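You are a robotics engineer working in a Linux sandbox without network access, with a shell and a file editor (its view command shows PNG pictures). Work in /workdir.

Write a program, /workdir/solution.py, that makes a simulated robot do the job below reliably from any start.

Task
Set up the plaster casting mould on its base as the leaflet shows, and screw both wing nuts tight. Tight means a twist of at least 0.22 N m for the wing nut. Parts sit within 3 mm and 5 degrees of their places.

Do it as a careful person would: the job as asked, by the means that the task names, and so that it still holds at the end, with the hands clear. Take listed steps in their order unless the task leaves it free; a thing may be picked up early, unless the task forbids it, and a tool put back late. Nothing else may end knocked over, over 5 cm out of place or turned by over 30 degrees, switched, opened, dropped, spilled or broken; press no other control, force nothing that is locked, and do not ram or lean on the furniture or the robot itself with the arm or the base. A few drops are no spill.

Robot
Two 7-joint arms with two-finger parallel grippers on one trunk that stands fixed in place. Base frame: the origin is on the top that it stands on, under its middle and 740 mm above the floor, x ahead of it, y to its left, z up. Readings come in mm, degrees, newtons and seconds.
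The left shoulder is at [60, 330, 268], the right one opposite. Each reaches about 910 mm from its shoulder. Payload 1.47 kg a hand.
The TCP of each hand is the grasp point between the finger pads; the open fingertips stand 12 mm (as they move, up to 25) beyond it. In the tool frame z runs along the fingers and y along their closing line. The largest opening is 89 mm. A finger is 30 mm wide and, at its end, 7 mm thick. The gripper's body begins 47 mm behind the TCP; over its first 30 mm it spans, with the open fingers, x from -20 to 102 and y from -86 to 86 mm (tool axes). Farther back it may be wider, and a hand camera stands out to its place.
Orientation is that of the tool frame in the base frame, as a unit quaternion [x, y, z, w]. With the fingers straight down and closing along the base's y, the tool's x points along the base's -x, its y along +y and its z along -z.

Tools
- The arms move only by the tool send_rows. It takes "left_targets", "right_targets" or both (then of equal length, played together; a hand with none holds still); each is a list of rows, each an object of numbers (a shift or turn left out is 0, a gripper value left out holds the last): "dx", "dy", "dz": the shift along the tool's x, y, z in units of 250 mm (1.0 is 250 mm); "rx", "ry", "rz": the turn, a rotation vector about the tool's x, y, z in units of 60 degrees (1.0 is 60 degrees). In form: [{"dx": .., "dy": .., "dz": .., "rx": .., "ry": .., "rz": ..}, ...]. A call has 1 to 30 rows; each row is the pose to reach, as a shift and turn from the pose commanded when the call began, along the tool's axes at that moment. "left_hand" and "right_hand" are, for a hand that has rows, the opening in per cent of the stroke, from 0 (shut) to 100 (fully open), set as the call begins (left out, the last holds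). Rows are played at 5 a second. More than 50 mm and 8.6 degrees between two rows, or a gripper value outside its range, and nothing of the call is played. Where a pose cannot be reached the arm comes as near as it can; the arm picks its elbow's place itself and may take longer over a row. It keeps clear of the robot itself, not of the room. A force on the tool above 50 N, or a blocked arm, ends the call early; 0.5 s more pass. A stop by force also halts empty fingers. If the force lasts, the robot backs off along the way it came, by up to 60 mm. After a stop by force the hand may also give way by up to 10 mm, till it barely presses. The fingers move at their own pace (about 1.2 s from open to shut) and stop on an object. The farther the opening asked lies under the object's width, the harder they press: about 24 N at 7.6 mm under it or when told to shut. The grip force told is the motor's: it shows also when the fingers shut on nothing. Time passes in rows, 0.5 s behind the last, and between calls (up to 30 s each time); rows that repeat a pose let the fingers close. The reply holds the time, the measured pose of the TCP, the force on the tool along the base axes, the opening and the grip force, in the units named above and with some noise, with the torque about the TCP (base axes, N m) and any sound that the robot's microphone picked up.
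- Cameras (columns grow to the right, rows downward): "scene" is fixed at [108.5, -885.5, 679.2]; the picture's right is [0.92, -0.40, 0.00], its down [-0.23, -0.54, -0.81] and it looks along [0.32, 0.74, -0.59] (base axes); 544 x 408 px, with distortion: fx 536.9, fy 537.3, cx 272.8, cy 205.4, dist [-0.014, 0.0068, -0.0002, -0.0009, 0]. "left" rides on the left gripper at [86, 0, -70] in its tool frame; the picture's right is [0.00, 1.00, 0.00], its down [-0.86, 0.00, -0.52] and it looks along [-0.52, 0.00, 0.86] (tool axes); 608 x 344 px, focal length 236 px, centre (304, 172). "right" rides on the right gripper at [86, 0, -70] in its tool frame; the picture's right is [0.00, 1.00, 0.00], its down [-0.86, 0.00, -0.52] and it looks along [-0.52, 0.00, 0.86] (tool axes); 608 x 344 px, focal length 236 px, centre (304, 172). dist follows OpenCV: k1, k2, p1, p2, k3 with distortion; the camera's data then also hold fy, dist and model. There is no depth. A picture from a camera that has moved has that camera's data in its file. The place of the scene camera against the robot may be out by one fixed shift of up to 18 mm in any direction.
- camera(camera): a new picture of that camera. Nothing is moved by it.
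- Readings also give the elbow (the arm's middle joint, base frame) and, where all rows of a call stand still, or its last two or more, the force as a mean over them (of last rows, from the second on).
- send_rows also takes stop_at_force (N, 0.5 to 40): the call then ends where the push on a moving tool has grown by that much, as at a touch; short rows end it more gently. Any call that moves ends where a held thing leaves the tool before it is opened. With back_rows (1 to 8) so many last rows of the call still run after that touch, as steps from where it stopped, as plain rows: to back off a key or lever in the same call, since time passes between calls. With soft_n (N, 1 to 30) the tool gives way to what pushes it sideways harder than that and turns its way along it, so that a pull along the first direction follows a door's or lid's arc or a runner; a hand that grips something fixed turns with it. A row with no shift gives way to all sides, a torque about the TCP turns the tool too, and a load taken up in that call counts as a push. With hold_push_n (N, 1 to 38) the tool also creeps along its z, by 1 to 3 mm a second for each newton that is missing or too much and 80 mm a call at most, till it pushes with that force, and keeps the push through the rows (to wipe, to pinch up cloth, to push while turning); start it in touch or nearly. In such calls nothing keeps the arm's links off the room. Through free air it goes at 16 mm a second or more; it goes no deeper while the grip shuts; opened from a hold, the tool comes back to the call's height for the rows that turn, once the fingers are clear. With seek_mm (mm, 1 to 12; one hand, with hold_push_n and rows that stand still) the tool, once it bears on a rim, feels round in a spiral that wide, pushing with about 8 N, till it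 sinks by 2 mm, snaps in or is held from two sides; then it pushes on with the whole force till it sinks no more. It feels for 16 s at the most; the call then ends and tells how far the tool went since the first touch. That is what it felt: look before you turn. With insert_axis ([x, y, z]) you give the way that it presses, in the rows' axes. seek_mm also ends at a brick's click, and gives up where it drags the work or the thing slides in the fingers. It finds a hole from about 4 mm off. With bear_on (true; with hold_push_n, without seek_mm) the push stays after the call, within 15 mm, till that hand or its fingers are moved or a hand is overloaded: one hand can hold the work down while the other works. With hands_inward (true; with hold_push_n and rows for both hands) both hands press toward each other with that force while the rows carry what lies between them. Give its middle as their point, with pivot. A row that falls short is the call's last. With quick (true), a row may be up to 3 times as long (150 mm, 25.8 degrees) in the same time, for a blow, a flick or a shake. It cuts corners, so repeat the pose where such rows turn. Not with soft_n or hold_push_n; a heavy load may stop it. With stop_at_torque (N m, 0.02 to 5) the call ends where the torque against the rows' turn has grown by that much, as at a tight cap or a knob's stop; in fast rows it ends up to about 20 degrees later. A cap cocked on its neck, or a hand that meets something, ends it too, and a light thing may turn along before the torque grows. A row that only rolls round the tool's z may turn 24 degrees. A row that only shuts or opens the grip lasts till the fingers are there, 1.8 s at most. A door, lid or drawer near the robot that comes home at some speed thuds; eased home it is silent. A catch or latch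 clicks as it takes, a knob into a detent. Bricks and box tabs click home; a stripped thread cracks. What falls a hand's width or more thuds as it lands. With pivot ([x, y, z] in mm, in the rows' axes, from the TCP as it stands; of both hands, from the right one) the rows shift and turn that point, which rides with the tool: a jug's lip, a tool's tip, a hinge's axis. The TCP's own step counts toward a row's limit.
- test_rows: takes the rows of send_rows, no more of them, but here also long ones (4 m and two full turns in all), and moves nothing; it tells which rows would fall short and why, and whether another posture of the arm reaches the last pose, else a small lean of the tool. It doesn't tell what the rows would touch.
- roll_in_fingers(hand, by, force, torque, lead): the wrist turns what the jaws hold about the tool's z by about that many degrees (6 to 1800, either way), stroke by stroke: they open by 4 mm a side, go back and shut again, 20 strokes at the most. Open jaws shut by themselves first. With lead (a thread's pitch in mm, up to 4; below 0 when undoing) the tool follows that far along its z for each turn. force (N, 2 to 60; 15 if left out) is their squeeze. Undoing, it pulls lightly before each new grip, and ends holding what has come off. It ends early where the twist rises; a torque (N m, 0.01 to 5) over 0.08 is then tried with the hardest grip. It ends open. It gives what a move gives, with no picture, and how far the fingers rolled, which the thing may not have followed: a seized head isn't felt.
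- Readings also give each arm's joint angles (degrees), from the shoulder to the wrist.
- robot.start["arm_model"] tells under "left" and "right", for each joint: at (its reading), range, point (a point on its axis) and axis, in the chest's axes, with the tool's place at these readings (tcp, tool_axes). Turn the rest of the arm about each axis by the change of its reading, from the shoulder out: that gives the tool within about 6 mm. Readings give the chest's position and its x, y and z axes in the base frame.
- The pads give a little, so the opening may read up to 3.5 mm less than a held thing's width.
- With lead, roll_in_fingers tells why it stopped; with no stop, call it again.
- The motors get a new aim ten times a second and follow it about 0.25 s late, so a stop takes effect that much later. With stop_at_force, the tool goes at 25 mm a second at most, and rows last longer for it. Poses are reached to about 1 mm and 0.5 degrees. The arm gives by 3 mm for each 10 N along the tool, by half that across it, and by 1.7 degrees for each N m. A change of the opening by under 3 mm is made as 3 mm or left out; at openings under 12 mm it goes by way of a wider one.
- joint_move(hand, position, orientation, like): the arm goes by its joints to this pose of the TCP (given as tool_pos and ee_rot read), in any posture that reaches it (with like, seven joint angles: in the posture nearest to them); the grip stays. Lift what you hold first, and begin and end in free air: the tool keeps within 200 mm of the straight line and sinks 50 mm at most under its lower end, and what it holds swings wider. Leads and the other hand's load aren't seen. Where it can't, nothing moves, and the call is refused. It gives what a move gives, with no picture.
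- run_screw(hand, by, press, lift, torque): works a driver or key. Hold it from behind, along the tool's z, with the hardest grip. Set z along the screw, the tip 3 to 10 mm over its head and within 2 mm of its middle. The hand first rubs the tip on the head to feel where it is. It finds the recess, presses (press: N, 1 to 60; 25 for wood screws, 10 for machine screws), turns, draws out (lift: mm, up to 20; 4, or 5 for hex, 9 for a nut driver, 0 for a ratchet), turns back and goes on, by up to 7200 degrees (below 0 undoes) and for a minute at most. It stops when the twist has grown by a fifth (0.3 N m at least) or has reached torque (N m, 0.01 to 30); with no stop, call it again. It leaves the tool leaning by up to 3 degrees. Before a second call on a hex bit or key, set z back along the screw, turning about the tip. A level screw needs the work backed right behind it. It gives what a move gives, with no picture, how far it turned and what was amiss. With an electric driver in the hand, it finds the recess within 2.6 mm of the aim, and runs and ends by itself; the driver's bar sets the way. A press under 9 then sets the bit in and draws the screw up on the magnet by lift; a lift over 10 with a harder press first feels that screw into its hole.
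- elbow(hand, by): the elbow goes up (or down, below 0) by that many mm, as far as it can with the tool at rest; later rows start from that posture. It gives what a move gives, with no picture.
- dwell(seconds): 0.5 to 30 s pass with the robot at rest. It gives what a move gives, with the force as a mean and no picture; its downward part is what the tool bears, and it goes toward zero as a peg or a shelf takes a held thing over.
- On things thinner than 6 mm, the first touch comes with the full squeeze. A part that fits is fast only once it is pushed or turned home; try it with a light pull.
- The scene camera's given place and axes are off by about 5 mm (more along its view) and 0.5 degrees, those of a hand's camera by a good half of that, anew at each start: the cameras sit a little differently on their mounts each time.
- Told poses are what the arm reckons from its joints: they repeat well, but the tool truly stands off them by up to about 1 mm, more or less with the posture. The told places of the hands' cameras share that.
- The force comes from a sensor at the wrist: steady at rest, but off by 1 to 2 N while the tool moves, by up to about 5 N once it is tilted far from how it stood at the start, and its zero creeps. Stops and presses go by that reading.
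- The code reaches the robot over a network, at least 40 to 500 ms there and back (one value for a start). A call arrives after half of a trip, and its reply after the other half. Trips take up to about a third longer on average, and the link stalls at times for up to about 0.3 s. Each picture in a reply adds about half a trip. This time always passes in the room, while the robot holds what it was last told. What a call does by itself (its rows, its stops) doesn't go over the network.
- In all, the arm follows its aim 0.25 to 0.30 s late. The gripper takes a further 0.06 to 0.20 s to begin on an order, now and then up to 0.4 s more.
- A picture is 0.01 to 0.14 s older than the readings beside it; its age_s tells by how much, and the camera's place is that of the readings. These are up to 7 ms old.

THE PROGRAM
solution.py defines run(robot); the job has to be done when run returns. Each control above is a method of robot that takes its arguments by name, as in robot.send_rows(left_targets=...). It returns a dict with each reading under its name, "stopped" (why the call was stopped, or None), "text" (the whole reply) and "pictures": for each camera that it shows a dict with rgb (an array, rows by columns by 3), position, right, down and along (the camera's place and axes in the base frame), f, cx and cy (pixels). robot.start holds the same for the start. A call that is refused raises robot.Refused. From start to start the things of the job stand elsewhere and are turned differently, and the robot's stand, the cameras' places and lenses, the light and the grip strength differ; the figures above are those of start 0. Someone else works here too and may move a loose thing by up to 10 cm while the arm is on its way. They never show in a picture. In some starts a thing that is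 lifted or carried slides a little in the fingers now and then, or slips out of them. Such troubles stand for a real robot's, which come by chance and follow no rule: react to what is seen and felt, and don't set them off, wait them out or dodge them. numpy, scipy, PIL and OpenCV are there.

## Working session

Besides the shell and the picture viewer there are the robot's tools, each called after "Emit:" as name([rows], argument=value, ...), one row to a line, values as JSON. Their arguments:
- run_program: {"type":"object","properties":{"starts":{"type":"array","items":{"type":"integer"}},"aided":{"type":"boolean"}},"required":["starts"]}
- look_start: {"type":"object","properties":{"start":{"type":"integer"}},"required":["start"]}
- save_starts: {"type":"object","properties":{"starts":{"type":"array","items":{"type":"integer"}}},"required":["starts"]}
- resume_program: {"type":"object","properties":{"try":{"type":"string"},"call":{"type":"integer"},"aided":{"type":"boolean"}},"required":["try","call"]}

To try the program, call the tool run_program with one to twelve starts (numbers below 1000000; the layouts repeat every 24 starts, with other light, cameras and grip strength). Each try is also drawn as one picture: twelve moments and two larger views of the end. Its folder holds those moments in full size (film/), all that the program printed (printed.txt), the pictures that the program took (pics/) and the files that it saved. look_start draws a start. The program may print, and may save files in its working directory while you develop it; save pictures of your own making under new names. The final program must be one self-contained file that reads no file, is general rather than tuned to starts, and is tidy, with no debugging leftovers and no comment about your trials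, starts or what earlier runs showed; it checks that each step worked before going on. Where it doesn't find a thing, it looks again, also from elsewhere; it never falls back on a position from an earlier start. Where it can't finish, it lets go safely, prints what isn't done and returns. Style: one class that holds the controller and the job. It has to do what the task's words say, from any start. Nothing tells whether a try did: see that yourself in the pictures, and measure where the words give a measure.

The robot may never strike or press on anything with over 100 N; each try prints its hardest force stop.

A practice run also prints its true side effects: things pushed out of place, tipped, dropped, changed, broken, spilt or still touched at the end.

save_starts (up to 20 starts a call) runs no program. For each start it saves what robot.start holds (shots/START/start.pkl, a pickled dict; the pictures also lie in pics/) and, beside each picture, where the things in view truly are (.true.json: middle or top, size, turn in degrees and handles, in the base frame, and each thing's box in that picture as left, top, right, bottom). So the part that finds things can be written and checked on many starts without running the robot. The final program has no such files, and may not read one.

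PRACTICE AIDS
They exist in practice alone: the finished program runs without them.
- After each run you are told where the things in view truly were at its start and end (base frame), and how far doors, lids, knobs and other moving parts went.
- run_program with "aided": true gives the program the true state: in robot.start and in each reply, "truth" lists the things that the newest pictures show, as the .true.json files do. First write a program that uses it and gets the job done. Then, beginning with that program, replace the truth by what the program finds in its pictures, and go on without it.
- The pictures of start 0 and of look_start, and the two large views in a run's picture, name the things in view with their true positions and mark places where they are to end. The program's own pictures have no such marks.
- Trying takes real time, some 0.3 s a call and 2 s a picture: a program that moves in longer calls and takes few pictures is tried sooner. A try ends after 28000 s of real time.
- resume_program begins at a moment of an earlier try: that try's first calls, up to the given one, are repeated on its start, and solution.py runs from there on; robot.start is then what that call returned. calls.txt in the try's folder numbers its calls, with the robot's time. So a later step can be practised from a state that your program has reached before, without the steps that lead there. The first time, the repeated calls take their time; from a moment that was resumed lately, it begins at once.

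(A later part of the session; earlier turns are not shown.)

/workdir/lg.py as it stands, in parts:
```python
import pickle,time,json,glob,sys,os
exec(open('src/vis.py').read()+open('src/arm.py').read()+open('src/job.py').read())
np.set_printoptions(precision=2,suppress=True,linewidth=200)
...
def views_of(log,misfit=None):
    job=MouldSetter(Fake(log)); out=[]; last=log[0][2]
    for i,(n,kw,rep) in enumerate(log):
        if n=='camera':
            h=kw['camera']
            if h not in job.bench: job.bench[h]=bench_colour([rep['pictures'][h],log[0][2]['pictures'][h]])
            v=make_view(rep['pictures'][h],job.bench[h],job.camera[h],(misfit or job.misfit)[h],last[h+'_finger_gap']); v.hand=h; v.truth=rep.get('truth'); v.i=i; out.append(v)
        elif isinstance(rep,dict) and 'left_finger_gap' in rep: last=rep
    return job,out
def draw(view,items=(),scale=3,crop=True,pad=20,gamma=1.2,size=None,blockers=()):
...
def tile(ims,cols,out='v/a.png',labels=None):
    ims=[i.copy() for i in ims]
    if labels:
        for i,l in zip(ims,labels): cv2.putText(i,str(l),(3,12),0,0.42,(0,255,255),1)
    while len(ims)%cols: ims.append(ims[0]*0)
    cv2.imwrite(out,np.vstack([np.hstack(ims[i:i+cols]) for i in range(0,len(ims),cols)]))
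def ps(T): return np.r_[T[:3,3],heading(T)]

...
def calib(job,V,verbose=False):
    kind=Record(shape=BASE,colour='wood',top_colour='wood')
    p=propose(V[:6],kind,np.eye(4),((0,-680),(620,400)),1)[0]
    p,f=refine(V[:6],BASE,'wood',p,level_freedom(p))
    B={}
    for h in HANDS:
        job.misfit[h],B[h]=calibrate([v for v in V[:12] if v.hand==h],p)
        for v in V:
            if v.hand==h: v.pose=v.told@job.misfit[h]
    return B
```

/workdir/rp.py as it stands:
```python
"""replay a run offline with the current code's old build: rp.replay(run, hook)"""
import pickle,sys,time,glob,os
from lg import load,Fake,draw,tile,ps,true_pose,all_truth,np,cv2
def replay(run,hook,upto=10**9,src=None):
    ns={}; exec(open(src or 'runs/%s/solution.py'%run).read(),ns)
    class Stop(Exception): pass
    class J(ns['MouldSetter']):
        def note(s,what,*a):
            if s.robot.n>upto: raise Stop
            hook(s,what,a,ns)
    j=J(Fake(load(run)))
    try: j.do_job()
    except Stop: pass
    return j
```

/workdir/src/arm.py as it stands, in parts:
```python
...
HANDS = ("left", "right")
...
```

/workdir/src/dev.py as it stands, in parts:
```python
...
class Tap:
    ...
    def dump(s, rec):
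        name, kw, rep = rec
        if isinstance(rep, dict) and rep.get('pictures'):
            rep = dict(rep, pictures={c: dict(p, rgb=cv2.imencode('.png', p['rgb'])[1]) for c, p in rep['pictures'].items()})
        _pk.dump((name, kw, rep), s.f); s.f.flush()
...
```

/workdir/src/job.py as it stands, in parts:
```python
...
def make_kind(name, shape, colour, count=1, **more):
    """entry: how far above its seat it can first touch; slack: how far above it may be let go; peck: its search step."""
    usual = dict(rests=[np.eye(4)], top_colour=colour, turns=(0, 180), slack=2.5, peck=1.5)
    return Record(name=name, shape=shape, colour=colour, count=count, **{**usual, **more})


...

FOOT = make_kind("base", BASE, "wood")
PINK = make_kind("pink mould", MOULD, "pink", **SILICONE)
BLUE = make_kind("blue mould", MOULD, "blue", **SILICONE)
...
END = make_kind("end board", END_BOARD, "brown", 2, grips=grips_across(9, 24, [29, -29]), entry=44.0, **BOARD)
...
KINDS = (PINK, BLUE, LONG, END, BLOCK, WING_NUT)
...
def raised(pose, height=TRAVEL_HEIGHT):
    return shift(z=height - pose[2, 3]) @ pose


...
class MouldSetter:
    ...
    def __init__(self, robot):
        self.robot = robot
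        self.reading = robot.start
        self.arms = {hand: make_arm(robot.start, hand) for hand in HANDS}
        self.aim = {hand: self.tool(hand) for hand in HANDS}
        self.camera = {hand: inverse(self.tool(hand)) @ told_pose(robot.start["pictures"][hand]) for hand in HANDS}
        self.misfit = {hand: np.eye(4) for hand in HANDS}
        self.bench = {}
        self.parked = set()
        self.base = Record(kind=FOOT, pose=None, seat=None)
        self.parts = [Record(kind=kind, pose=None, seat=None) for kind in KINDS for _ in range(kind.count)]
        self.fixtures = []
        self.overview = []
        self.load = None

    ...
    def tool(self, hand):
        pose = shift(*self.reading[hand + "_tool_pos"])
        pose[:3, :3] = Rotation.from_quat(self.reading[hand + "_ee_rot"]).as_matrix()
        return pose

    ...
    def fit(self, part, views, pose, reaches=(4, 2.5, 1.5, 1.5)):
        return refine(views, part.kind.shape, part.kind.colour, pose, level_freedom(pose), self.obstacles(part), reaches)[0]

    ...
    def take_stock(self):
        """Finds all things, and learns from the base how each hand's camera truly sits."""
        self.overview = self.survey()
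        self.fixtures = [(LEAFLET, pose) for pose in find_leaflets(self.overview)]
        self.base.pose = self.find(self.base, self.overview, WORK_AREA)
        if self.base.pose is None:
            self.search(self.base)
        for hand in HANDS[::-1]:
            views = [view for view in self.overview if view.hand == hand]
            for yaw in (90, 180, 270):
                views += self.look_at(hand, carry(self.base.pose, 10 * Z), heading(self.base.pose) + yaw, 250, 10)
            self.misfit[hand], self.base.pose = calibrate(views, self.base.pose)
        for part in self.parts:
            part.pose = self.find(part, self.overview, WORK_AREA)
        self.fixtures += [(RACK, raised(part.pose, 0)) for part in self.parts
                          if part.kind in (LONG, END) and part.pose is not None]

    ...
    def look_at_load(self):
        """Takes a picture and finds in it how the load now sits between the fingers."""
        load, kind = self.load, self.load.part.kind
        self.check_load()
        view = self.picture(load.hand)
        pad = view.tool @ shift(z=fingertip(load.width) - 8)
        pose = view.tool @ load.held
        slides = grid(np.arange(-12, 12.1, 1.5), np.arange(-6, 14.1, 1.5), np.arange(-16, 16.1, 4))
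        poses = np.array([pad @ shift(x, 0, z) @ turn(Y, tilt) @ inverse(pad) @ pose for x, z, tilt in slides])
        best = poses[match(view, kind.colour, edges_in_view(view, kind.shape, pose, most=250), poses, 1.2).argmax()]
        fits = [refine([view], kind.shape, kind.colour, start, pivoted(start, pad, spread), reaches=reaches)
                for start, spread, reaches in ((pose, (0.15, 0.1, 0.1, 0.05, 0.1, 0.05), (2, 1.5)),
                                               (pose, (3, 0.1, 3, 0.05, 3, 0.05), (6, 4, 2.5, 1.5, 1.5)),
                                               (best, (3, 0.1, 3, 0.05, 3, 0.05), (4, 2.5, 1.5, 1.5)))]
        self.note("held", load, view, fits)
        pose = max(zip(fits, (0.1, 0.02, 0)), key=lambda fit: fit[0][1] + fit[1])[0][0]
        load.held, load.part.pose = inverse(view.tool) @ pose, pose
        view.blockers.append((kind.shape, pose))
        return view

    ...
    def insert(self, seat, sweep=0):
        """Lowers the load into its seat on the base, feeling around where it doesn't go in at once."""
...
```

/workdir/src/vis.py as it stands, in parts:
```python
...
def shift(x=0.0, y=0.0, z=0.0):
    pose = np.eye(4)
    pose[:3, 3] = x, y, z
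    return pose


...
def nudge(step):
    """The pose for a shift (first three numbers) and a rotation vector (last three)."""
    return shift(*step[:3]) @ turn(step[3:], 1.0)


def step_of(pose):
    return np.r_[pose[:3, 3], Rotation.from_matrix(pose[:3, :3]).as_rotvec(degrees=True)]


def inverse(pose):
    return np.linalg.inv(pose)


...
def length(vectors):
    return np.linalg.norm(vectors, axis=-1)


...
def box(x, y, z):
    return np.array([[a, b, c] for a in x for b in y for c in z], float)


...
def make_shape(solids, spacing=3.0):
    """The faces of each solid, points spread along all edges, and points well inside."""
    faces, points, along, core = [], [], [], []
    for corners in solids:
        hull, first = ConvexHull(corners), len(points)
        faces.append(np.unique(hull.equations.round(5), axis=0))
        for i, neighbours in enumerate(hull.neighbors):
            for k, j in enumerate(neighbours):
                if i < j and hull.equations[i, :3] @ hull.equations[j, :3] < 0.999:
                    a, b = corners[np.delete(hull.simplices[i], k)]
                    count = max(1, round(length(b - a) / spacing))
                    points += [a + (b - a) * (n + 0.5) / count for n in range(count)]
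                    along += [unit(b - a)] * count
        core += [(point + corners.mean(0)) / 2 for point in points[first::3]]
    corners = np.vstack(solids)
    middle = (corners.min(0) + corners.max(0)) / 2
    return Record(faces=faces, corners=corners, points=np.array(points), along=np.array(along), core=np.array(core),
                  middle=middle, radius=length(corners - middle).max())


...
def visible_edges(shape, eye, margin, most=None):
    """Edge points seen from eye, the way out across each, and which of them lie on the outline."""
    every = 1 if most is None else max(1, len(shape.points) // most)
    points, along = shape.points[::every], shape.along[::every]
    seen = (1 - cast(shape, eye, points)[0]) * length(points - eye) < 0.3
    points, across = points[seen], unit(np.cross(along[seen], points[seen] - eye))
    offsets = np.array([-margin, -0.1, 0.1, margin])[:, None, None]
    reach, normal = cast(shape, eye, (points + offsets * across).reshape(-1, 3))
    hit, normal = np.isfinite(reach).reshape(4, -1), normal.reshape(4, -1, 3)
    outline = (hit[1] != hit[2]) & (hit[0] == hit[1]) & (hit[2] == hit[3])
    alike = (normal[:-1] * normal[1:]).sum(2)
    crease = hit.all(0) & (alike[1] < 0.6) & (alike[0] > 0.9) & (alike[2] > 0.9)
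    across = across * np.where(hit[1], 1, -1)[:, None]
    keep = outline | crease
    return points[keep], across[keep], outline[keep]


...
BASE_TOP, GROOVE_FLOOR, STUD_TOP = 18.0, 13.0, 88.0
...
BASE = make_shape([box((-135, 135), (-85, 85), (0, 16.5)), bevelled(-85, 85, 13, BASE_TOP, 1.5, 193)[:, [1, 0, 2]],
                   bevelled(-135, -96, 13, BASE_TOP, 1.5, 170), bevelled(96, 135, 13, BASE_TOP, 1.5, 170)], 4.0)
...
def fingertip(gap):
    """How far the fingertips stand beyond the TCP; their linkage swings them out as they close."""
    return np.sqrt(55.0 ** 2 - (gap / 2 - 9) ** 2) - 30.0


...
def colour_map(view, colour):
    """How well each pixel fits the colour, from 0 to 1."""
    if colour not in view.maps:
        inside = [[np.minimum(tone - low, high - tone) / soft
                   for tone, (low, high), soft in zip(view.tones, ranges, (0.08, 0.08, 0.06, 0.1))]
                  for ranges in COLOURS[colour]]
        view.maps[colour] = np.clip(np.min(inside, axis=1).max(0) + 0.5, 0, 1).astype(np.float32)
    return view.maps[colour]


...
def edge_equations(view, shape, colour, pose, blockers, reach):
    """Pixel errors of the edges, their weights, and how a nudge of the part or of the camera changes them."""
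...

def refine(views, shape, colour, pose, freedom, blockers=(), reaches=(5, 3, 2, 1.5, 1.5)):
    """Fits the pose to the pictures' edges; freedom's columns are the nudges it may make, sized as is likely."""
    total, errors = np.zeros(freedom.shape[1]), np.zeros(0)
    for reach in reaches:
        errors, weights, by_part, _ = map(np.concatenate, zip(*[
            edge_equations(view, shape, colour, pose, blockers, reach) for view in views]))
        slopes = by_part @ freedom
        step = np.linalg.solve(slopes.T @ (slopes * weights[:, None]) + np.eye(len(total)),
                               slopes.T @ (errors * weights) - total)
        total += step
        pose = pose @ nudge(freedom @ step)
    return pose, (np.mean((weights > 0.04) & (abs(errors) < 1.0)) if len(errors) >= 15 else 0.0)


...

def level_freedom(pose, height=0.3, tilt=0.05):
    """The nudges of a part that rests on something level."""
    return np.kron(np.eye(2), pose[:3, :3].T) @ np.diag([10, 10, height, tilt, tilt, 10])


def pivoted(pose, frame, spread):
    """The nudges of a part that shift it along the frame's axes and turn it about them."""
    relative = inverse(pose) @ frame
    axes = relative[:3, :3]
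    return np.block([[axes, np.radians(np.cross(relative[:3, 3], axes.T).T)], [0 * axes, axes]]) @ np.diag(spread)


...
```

View /workdir/v/a.png

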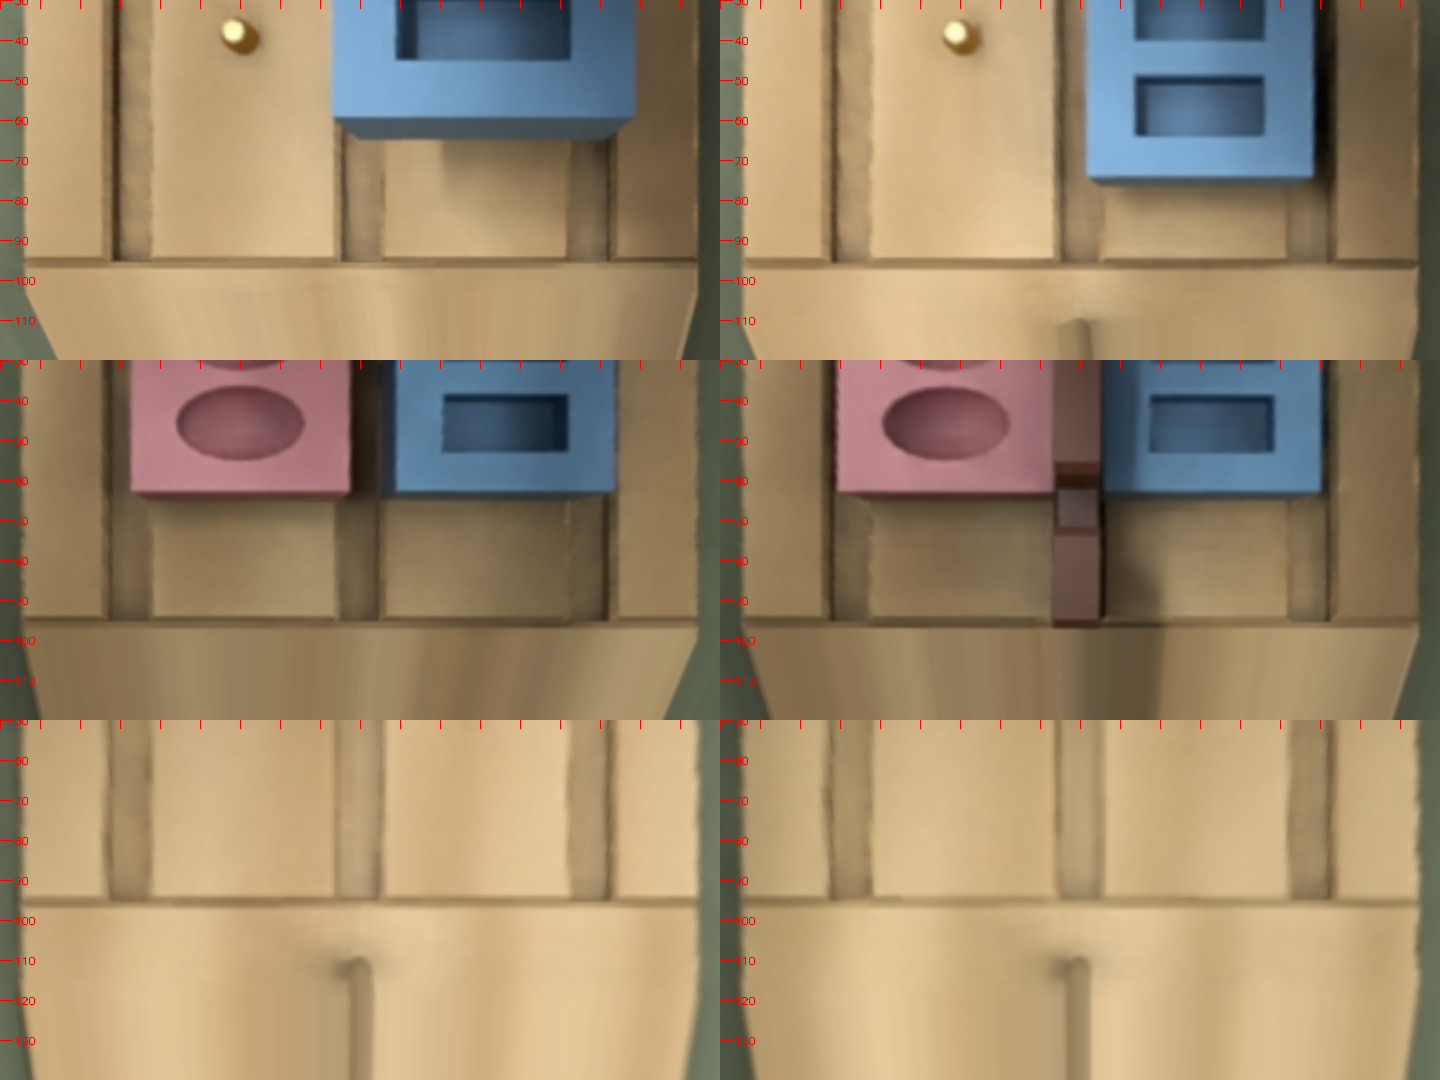

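```bash
cd /workdir; python - <<'E'
s=open('src/vis.py').read()
s=s.replace("count = max(1, round(length(b - a) / spacing))","count = max(1, round(min(length(b - a) / spacing, 2.5 * length(b - a) ** 0.5)))")
s=s.replace('''    hit, normal = np.isfinite(reach).reshape(4, -1), normal.reshape(4, -1, 3)
''','''    reach, normal = np.minimum(reach.reshape(4, -1), 9.0), normal.reshape(4, -1, 3)
    hit, step = reach < 9, abs(np.diff(reach, axis=0)) * length(points - eye) > 3
''')
s=s.replace('''    alike = (normal[:-1] * normal[1:]).sum(2)
    crease = hit.all(0) & (alike[1] < 0.6) & (alike[0] > 0.9) & (alike[2] > 0.9)
''','''    alike = (normal[:-1] * normal[1:]).sum(2)
    crease = hit.all(0) & ((alike[1] < 0.8) | step[1]) & (alike[0] > 0.9) & (alike[2] > 0.9)
''')
s=s.replace('''STUDS = ''','''SEAMS = make_shape([box((94 * side, 96.6 * side), (-83, 83), (BASE_TOP - 0.1, BASE_TOP)) for side in (-1, 1)], 4.0)
STUDS = ''')
s=s.replace('''    if colour not in view.maps:
        inside''','''    if colour == "seam" and colour not in view.maps:
        shade = cv2.morphologyEx(view.tones[3], cv2.MORPH_BLACKHAT, np.ones((9, 9), np.uint8)) / view.tones[3].clip(0.1)
        view.maps[colour] = np.clip(10 * shade, 0, 1) * colour_map(view, "wood")
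    if colour not in view.maps:
        inside''')
a=s.index('def refine('); b=s.index('def level_freedom(')
s=s[:a]+'''def all_equations(views, kind, pose, blockers, reach):
    return map(np.concatenate, zip(*[edge_equations(view, shape, colour, pose, blockers, reach)
                                     for view in views for shape, colour in [(kind.shape, kind.colour), *kind.marks]]))


def refine(views, kind, pose, freedom, blockers=(), reaches=(5, 3, 2, 1.5, 1.5)):
    """Fits the pose to the pictures' edges; freedom's columns are the nudges it may make, sized as is likely.

    Also tells the share of the edges that then lie within a pixel of their places."""
    total = np.zeros(freedom.shape[1])
    for reach in reaches:
        errors, weights, by_part, _ = all_equations(views, kind, pose, blockers, reach)
        slopes = by_part @ freedom
        step = np.linalg.solve(slopes.T @ (slopes * weights[:, None]) + np.eye(len(total)),
                               slopes.T @ (errors * weights) - total)
        total += step
        pose = pose @ nudge(freedom @ step)
    return pose, (np.mean((weights > 0.04) & (abs(errors) < 1.0)) if len(errors) >= 15 else 0.0)


def calibrate(views, kind, pose, blockers):
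    """How one camera truly sits against its told pose, from its views of a thing on the bench; also that thing's pose."""
    likely = np.array([10, 10, 10, 3, 3, 3, 0.3, 0.3, 0.3])
    total, misfit = np.zeros(9), np.eye(4)
    for reach in (6, 4, 3, 2, 2, 1.5, 1.5):
        errors, weights, by_part, by_camera = all_equations(views, kind, pose, blockers, reach)
        slopes = np.c_[by_part[:, [0, 1, 5]], by_camera] * likely
        step = np.linalg.solve(slopes.T @ (slopes * weights[:, None]) + np.eye(9), slopes.T @ (errors * weights) - total)
        total += step
        pose, misfit = pose @ nudge(np.insert((step * likely)[:3], 2, [0, 0, 0])), misfit @ nudge((step * likely)[3:])
        for view in views:
            view.pose = view.told @ misfit
    return misfit, pose


'''+s[b:]
open('src/vis.py','w').write(s)
s=open('src/job.py').read()
s=s.replace("slack=2.5, peck=1.5)","slack=2.5, peck=1.5, marks=[])")
s=s.replace('BASE, "wood")','BASE, "wood", marks=[(SEAMS, "seam")])')
s=s.replace("refine(views, part.kind.shape, part.kind.colour, pose","refine(views, part.kind, pose").replace("refine([view], kind.shape, kind.colour,","refine([view], kind,")
s=s.replace("calibrate(views, self.base.pose)","calibrate(views, FOOT, raised(self.base.pose, 0), [(STUDS, self.base.pose)])")
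open('src/job.py','w').write(s)
s=open('lg.py').read()
s=s.replace("    kind=Record(shape=BASE,colour='wood',top_colour='wood')\n","    kind=FOOT\n").replace("refine(V[:6],BASE,'wood',p","refine(V[:6],FOOT,p").replace("if v.hand==h],p)","if v.hand==h],FOOT,raised(p,0),[(STUDS,p)])")
s=s.replace("v.i=i; out","v.i=i; v.n=sum(not isinstance(r[2],str) for r in log[1:i+1]); out")
open('lg.py','w').write(s)
E
cat > t13.py <<'E'
from lg import *
import rp
run=sys.argv[1]
fn='/tmp/held_%s.pkl'%run
if not os.path.exists(fn):
    H=[]
    def hook(s,what,a,ns):
        if what=='held':
            load=a[0]
            if not hasattr(load,'h0'): load.h0=load.held.copy(); load.k=0
            load.k+=1
            if load.k<=3: H.append((s.robot.n,load.part.kind.name,load.h0,load.width,[(p.kind.name,p.seat) for p in s.parts if p.seat is not None]))
    try: rp.replay(run,hook)
    except RuntimeError: pass
    pickle.dump(H,open(fn,'wb'))
H=pickle.load(open(fn,'rb'))
job,V=views_of(load(run)); B=calib(job,V); W={v.n:v for v in V}
print({h:(ps(B[h]),step_of(job.misfit[h])) for h in HANDS})
KN={k.name:k for k in KINDS}
b0=B['left']
for n,name,h0,width,placed in H:
    v=W[n]; kind=KN[name]; pose=v.tool@h0; pad=v.tool@shift(z=fingertip(width)-8)
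    out=''
    for spread,reaches in (((0.1, 1, 0.1, 0.05, 0.1, .5), (4,2, 1.5)),((3, 1, 3, 0.05, 3, .5), (4, 2.5, 1.5, 1.5))):
        p,q=refine([v],kind,pose,pivoted(pose,pad,spread),reaches=reaches)
        out+=' %s q%.2f |'%(step_of(inverse(pad)@p@inverse(pose)@pad)[[0,1,2,4,5]].round(1),q)
    bl=[(kind.shape,p),(STUDS,b0)]+[(KN[m].shape,b0@s) for m,s in placed]
    for d in (0,2.5):
        b=b0@shift(d,-d/2); b,q=refine([v],FOOT,b,level_freedom(b),bl); out+=' base %s q%.2f'%(ps(b).round(1),q)
    print(n,v.hand[0],name[:5],out)
E
python t13.py 016_start12
```

```text
Setback: the blue mould doesn't sit in its place
Setback: the end board is no longer where it was
Setback: the end board is no longer where it was
Setback: the end board is no longer where it was
Setback: the end board is no longer where it was
Setback: the end board is no longer where it was
Setback: the end board doesn't go into its place
Setback: the end board is no longer where it was
Setback: the end board is no longer where it was
Setback: the end board doesn't go into its place
Setback: the end board is no longer where it was
Setback: the end board is no longer where it was
Setback: the end board doesn't go into its place
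Setback: the clamp can't be brought to its place
Setback: the clamp can't be brought to its place
Setback: the clamp can't be brought to its place
Setback: the clamp can't be brought to its place
Setback: the clamp can't be brought to its place
Setback: the clamp can't be brought to its place
Setback: the clamp can't be brought to its place
Setback: the clamp can't be brought to its place
{'left': (array([ 238.05, -118.37,   -0.  ,   85.15]), array([-1.52,  1.33, -0.73,  0.1 , -0.29, -0.3 ])), 'right': (array([ 238.82, -118.36,   -0.  ,   85.1 ]), array([ 2.61,  2.62, -0.91,  0.04, -0.09, -0.05]))}
45 r blue   [-0.  -0.5 -0.  -0.  -0. ] q0.13 | [-1.  -0.2  1.2 -1.4  0.2] q0.78 | base [ 239.  -118.7   -0.    84.9] q0.82 base [ 239.  -118.5   -0.    85. ] q0.78
47 r blue   [-0.  -0.5 -0.  -0.  -0.1] q0.14 | [-1.1 -0.1  1.2 -1.5  0.1] q0.61 | base [ 238.8 -118.6   -0.2   85.1] q0.83 base [ 239.  -117.3   -0.2   85. ] q0.67
65 l blue   [ 0.   0.   0.  -0.  -0.1] q0.25 | [ 0.1  0.   0.  -0.1 -0. ] q0.25 | base [ 238.3 -118.5   -0.1   85.1] q0.86 base [ 238.3 -118.5   -0.1   85. ] q0.86
67 l blue   [-0. -0.  0. -0. -0.] q0.28 | [-0. -0. -0.  0.  0.] q0.28 | base [ 238.1 -118.6   -0.5   85.1] q0.86 base [ 238.3 -117.3   -0.5   85.1] q0.77
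84 l pink   [ 0.   0.3  0.   0.  -0.1] q0.39 | [ 0.4  0.3  0.2 -0.4  0. ] q0.70 | base [ 238.1 -118.5   -0.    85.1] q0.82 base [ 238.1 -118.5   -0.    85.2] q0.82
86 l pink   [ 0.   0.2  0.   0.  -0.1] q0.38 | [ 0.4  0.3  0.2 -0.4 -0. ] q0.71 | base [ 238.  -118.5   -0.    85. ] q0.77 base [ 238.1 -117.2    0.    85.1] q0.68
103 l long   [-0.   1.1 -0.  -0.  -0.1] q0.74 | [-0.8  1.2  1.3 -0.8 -0.1] q0.92 | base [ 238.3 -118.7    0.    85.1] q0.87 base [ 238.3 -118.7    0.1   85.1] q0.88
105 l long   [ 0.   1.  -0.  -0.  -0.1] q0.72 | [-0.7  1.1  1.1 -0.7 -0. ] q0.90 | base [ 238.3 -117.8   -0.2   85.1] q0.93 base [ 238.3 -117.8   -0.2   85.1] q0.93
109 l long   [-0.   1.   0.   0.  -0.1] q0.54 | [-0.9  1.1  1.1 -0.2  0. ] q0.88 | base [ 238.2 -118.2   -0.1   85.1] q0.92 base [ 238.2 -118.1   -0.1   85.1] q0.93
154 l long   [ 0.  1.  0. -0. -0.] q0.89 | [-0.2  1.1  0.9 -0.5 -0. ] q0.92 | base [ 238.4 -118.6    0.2   85.1] q0.85 base [ 238.4 -118.4    0.1   85.1] q0.87
156 l long   [ 0.   1.1  0.  -0.  -0.1] q0.82 | [-0.1  1.1  0.8 -0.4 -0. ] q0.86 | base [ 237.8 -117.7   -0.1   85.1] q0.89 base [ 237.8 -117.7   -0.1   85.1] q0.88
160 l long   [ 0.   1.   0.   0.  -0.2] q0.58 | [-0.1  1.1  0.4 -0.1 -0.1] q0.68 | base [ 238.  -118.     0.2   85.1] q0.74 base [ 238.  -118.     0.2   85.1] q0.71
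206 r long   [-0.   0.1 -0.  -0.   0.1] q0.76 | [-0.5  0.1  0.4 -0.5  0.1] q0.84 | base [ 238.5 -117.9    0.2   85. ] q0.86 base [ 238.5 -117.9    0.2   85. ] q0.86
208 r long   [-0.   0.1 -0.  -0.   0.1] q0.78 | [-0.5  0.1  0.4 -0.4  0.1] q0.82 | base [ 239.1 -117.6    0.1   85. ] q0.82 base [ 239.2 -116.5    0.    84.9] q0.77
212 r long   [-0.   0.1 -0.  -0.   0.1] q0.78 | [-0.6  0.1  0.7 -0.7  0. ] q0.85 | base [ 239.1 -117.8    0.1   84.9] q0.83 base [ 239.3 -116.6    0.    84.9] q0.78
268 r end b  [-0.   0.2 -0.   0.   0. ] q0.95 | [-0.7  0.1  1.5  0.6  0. ] q0.99 | base [ 238.5 -118.    -0.1   84.9] q0.81 base [ 238.6 -118.    -0.2   84.9] q0.80
270 r end b  [-0.   0.1 -0.   0.   0.1] q0.62 | [ 0.2  0.1 -0.   0.9  0.1] q0.83 | base [ 238.7 -117.6   -0.1   84.9] q0.84 base [ 238.7 -117.5   -0.2   85. ] q0.82
274 r end b  [-0.   0.1  0.   0.   0.1] q0.68 | [ 0.2  0.1 -0.1  0.9  0.1] q0.88 | base [ 238.9 -117.8   -0.    85. ] q0.87 base [ 238.9 -117.8   -0.    85. ] q0.87
291 r end b  [ 0.   0.2 -0.  -0.   0.1] q0.35 | [ 1.8  0.2 -0.1 -0.2  0.1] q0.40 | base [ 239.  -118.4    0.2   84.9] q0.59 base [ 240.3 -118.5    0.2   84.9] q0.74
293 r end b  [ 0.   0.1 -0.  -0.   0.1] q0.40 | [ 1.2  0.1 -0.1  0.2  0.1] q0.40 | base [ 238.3 -118.7    0.    85. ] q0.87 base [ 238.3 -118.6    0.    85. ] q0.89
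297 r end b  [ 0.   0.1 -0.  -0.   0.1] q0.40 | [ 1.7  0.1 -0.2  0.1  0.1] q0.44 | base [ 238.6 -118.2    0.3   85. ] q0.84 base [ 238.6 -118.1    0.2   84.9] q0.85
366 r end b  [ 0.   0.1 -0.   0.   0.1] q0.39 | [ 2.3  0.1 -0.5  0.3  0.1] q0.42 | base [ 238.9 -118.3    0.2   84.9] q0.70 base [ 240.3 -118.5    0.2   84.9] q0.74
368 r end b  [ 0.   0.1 -0.   0.   0.1] q0.48 | [ 0.1  0.1 -0.4 -0.1  0.1] q0.48 | base [ 238.6 -118.     0.2   85. ] q0.81 base [ 238.7 -118.     0.2   85. ] q0.84
372 r end b  [ 0.   0.1 -0.  -0.   0.1] q0.40 | [ 0.5  0.1 -0.4 -0.2  0.1] q0.41 | base [ 238.5 -118.3    0.2   84.9] q0.84 base [ 238.6 -118.3    0.2   84.9] q0.85
441 r end b  [ 0.   0.2  0.  -0.   0.1] q0.41 | [ 2.4  0.1  0.1 -0.1  0.1] q0.40 | base [ 238.2 -117.9   -0.4   85.1] q0.70 base [ 239.  -117.9   -0.3   84.9] q0.80
443 r end b  [ 0.   0.1  0.  -0.   0.1] q0.38 | [ 0.3  0.1  0.1 -0.4  0.1] q0.36 | base [ 238.5 -118.2   -0.3   84.9] q0.82 base [ 238.5 -118.1   -0.2   84.9] q0.85
447 r end b  [ 0.   0.1  0.  -0.   0.1] q0.32 | [ 0.3  0.1  0.1 -0.2  0.1] q0.32 | base [ 238.4 -118.2   -0.2   85. ] q0.85 base [ 238.4 -118.1   -0.1   85. ] q0.85
509 r end b  [ 0.   0.2  0.  -0.   0.1] q0.76 | [-0.6  0.1  0.9 -0.7  0.1] q0.86 | base [ 238.9 -118.5   -0.    84.9] q0.69 base [ 240.2 -118.6    0.    84.9] q0.75
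511 r end b  [ 0.   0.2  0.  -0.   0.1] q0.53 | [-0.1  0.2  0.2 -0.3  0.1] q0.52 | base [ 238.5 -118.3    0.1   85. ] q0.87 base [ 238.5 -118.3    0.1   85. ] q0.87
```

```bash
cd /workdir; cat > t11.py <<'E'
from lg import *
log=load('016_start12'); job,V=views_of(log); calib(job,V)
W={v.n:v for v in V}
ims=[]
for k,kind,pose in ((245,END,shift(280,-346,6)),(247,END,shift(280,-304,6))):
    v=W[k]
    ims.append(draw(v,[(kind.shape,pose)],size=(750,420),pad=50))
    ims.append(cv2.resize(cv2.cvtColor((colour_map(v,'varnish')*127+colour_map(v,'brown')*127).astype(np.uint8),8),(750,420)))
for k,kind in ((65,BLUE),(291,END)):
    v=W[k]; pose=v.tool@inverse(kind.grips[0 if kind is BLUE else 1].pose)
    ims.append(draw(v,[(kind.shape,pose)],size=(750,420),crop=False))
tile(ims,2)
E
python t11.py; grep -n -A14 "^#251" runs/016_start12/printed.txt | cut -c1-150; sed -n '/#28[0-9]/,/#299/p' runs/016_start12/printed.txt | cut -c1-150 | head -24
```

```text
150:#251 find end board [ 279.5 -303.3    6.    -0. ] 0.64 [0.59 0.58]
151-Setback: the end board is no longer where it was
152-TAKE end board right grip [ 29.  -0.  49.   0.  -0. 180.] gap 31 cost 6.5
153-#254 find end board [ 259.6 -303.6    6.    -0.1] 0.60 [0.59 0.56]
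154-Setback: the end board is no longer where it was
155-TAKE end board left grip [29.  0. 49.  0. -0.  0.] gap 31 cost 6.4
156-#257 find end board [ 279.  -303.3    6.    -0.1] 0.65 [0.6  0.59]
157-Setback: the end board is no longer where it was
158-TAKE end board right grip [ 29.  -0.  49.   0.  -0. 180.] gap 31 cost 6.6
159-#260 find end board [ 280.7 -303.9    5.9    0.2] 0.59 [0.59 0.56]
160-#262 find end board [ 279.6 -304.2    5.9   -0.1] 0.86 [0.84 0.71]
161-#268 held [-0.   0.1  0.  -0. ] q0.84 | [-1.3  0.1  2.3  0.5] q0.93 | [-1.2  0.   3.5 -0.8] q0.81
162-#268 find base [ 238.3 -117.9   -0.3   85. ] 0.72 [0.69 0.38]
163-#270 held [ 0.  0. -0. -0.] q0.65 | [ 0.7  0.1 -1.3  0.5] q0.84 | [-12.8   0.   -1.9   2.7] q0.55
164-#270 find base [ 238.6 -117.4   -0.4   85. ] 0.75 [0.61 0.34]
#283 find end board [ 261.2 -345.7    5.9   -0.1] 0.65 [0.65 0.61]
#285 find end board [ 264.8 -346.1    5.9   -0.2] 0.75 [0.69 0.69]
#291 held [ 0.   0.1  0.  -0. ] q0.47 | [ 1.9  0.1  1.2 -1.1] q0.51 | [ 5.1  0.1 -4.7 -3.7] q0.33
#291 find base [ 240.3 -118.3   -0.3   85. ] 0.71 [0.68 0.04]
#293 held [ 0.   0.1  0.  -0. ] q0.58 | [ 1.8  0.1  0.3 -0.6] q0.61 | [-7.2  0.1 -3.2 -4.7] q0.43
#293 find base [ 238.7 -118.6   -0.5   84.9] 0.78 [0.75 0.05]
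#295 peck [0 0] short 22.7 [0.1, 0.1, 0.5]
#297 held [ 0.  0.  0. -0.] q0.58 | [ 1.9  0.  -0.1 -0.5] q0.60 | [-9.3  0.  -3.1 -3.8] q0.45
#297 find base [ 238.9 -118.1   -0.3   84.9] 0.79 [0.02 0.02]
#299 peck [ 0 -1] short 42.5 [0.5, -0.3, -0.1]
```

View /workdir/v/a.png

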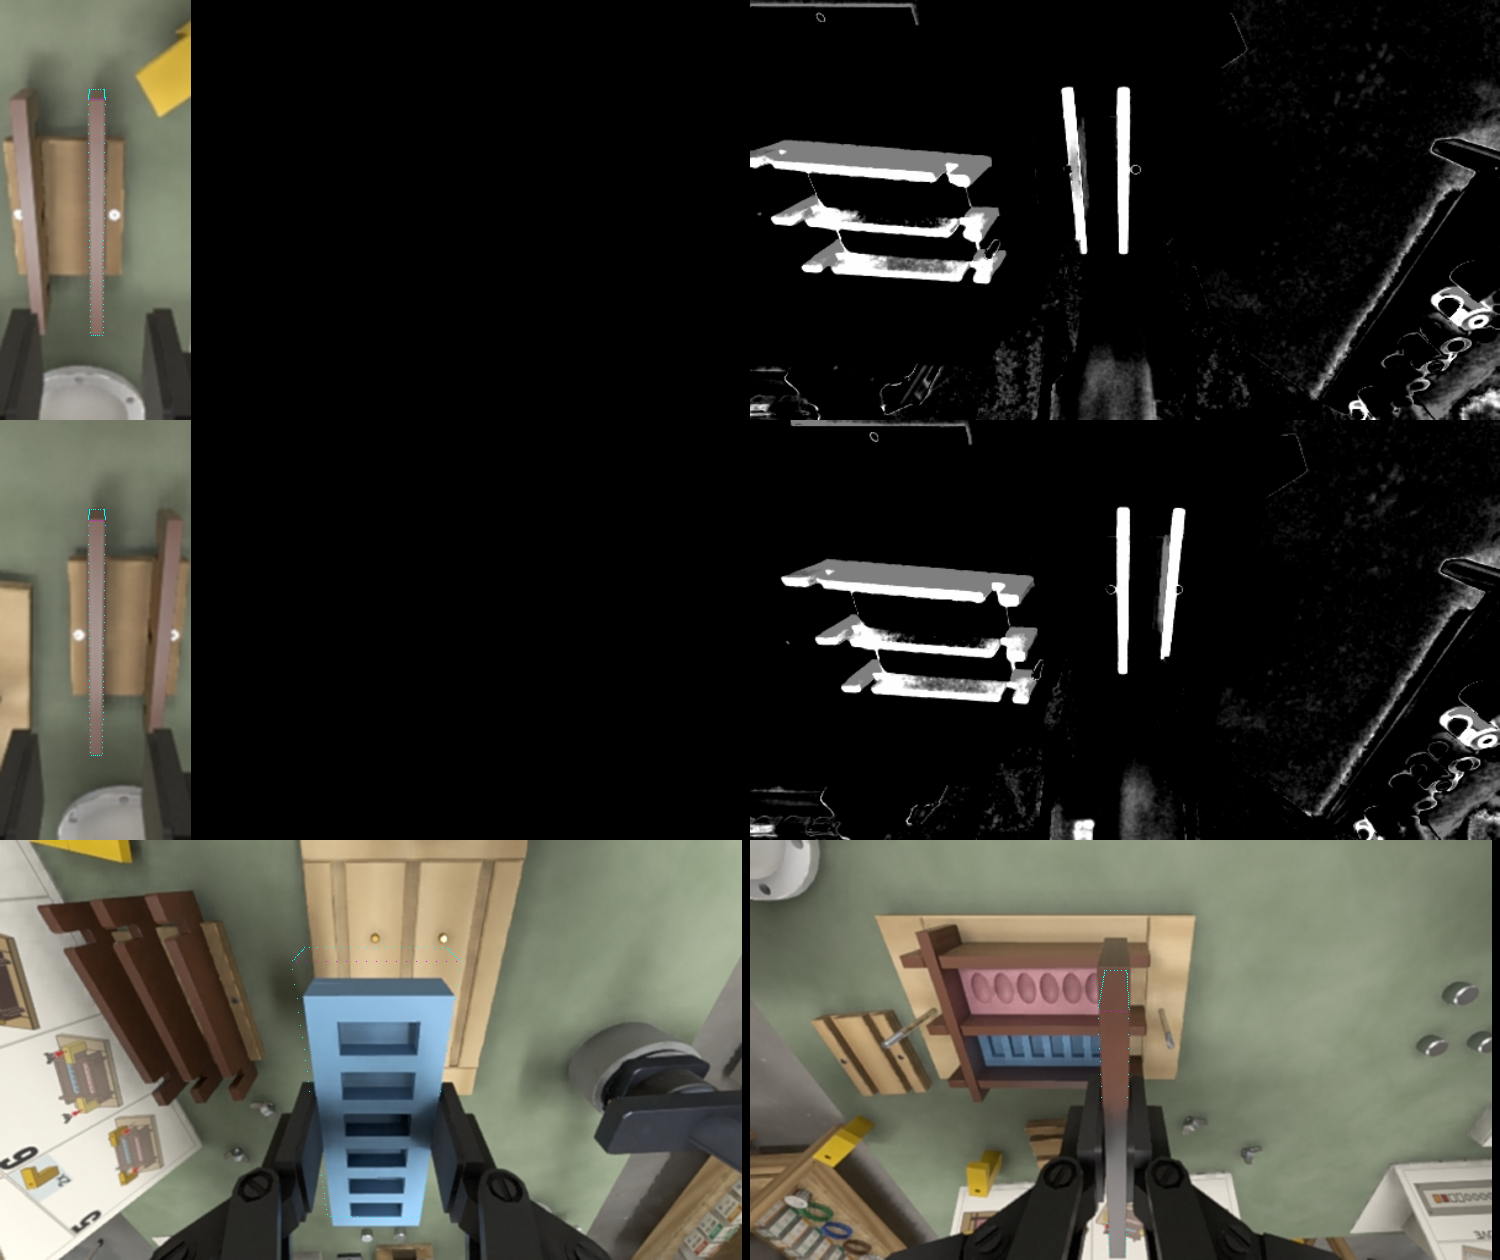

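```bash
cd /workdir; cat > t14.py <<'E'
from lg import *
log=load(sys.argv[1]); last=None; k=0
for name,kw,rep in log:
    if name=='joint_move':
        h=kw['hand']; o='right' if h=='left' else 'left'
        if isinstance(rep,str):
            k+=1
            if k<=int(sys.argv[2]): print('REF',h,np.array(last[h+'_tool_pos']),np.array(last[h+'_joint angles']),'->',np.array(kw['position']),np.array(kw['like']),'other',last[o+'_tool_pos'],last[o+'_elbow'])
        elif abs(np.array(rep[h+'_joint angles'])-kw['like']).max()>8: print('DIFF',h,np.array(rep[h+'_joint angles']),np.array(kw['like']))
    if isinstance(rep,dict) and 'left_tool_pos' in rep: last=rep
E
python t14.py 016_start12 2; grep -c . runs/016_start12/calls.txt; tail -22 runs/016_start12/calls.txt | cut -c1-150
```

```text
DIFF left [ 63.3   2.8  10.3 125.  -12.9  49.6  77. ] [ 73.48   2.57   0.   125.36 -12.36  49.06  76.49]
DIFF left [ 63.4   1.1   8.1 118.8  -0.2  60.1 -23.2] [ 71.46   1.09   0.   118.76  -0.01  60.13 -23.51]
REF left [ 452.7 -249.4  209.3] [  59.4   36.2    0.1   74.5  -15.9   55.3 -130.4] -> [ 230.17 -216.43  210.  ] [ 70.57   8.77   0.   115.68  13.4   37.8  146.23] other [260.3, -560.3, 329.6] [-18.1, -238.1, 540.1]
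REF left [ 451.9 -248.5  209.8] [  59.7   35.7   -0.3   75.2  -15.6   55.  -130.6] -> [ 230.17 -216.42  210.  ] [ 70.57   8.77   0.   115.68  13.4   37.8  146.23] other [260.3, -560.3, 329.6] [-18.1, -238.1, 540.1]
615
594 998.1 s send_rows
595 998.2 s camera
596 999.5 s send_rows
597 1002.7 s send_rows
598 1004.3 s send_rows
599 1005.9 s send_rows
600 1006.7 s joint_move
601 1013.2 s send_rows
602 1014.4 s send_rows
603 1015.9 s send_rows
604 1016.9 s joint_move
605 1017.0 s camera
606 1022.4 s send_rows
607 1022.5 s camera
608 1023.8 s send_rows
609 1027.0 s send_rows
610 1028.4 s send_rows
611 1030.1 s send_rows
612 1031.0 s joint_move
613 1037.5 s send_rows
614 1038.8 s send_rows
615 1040.4 s send_rows
```

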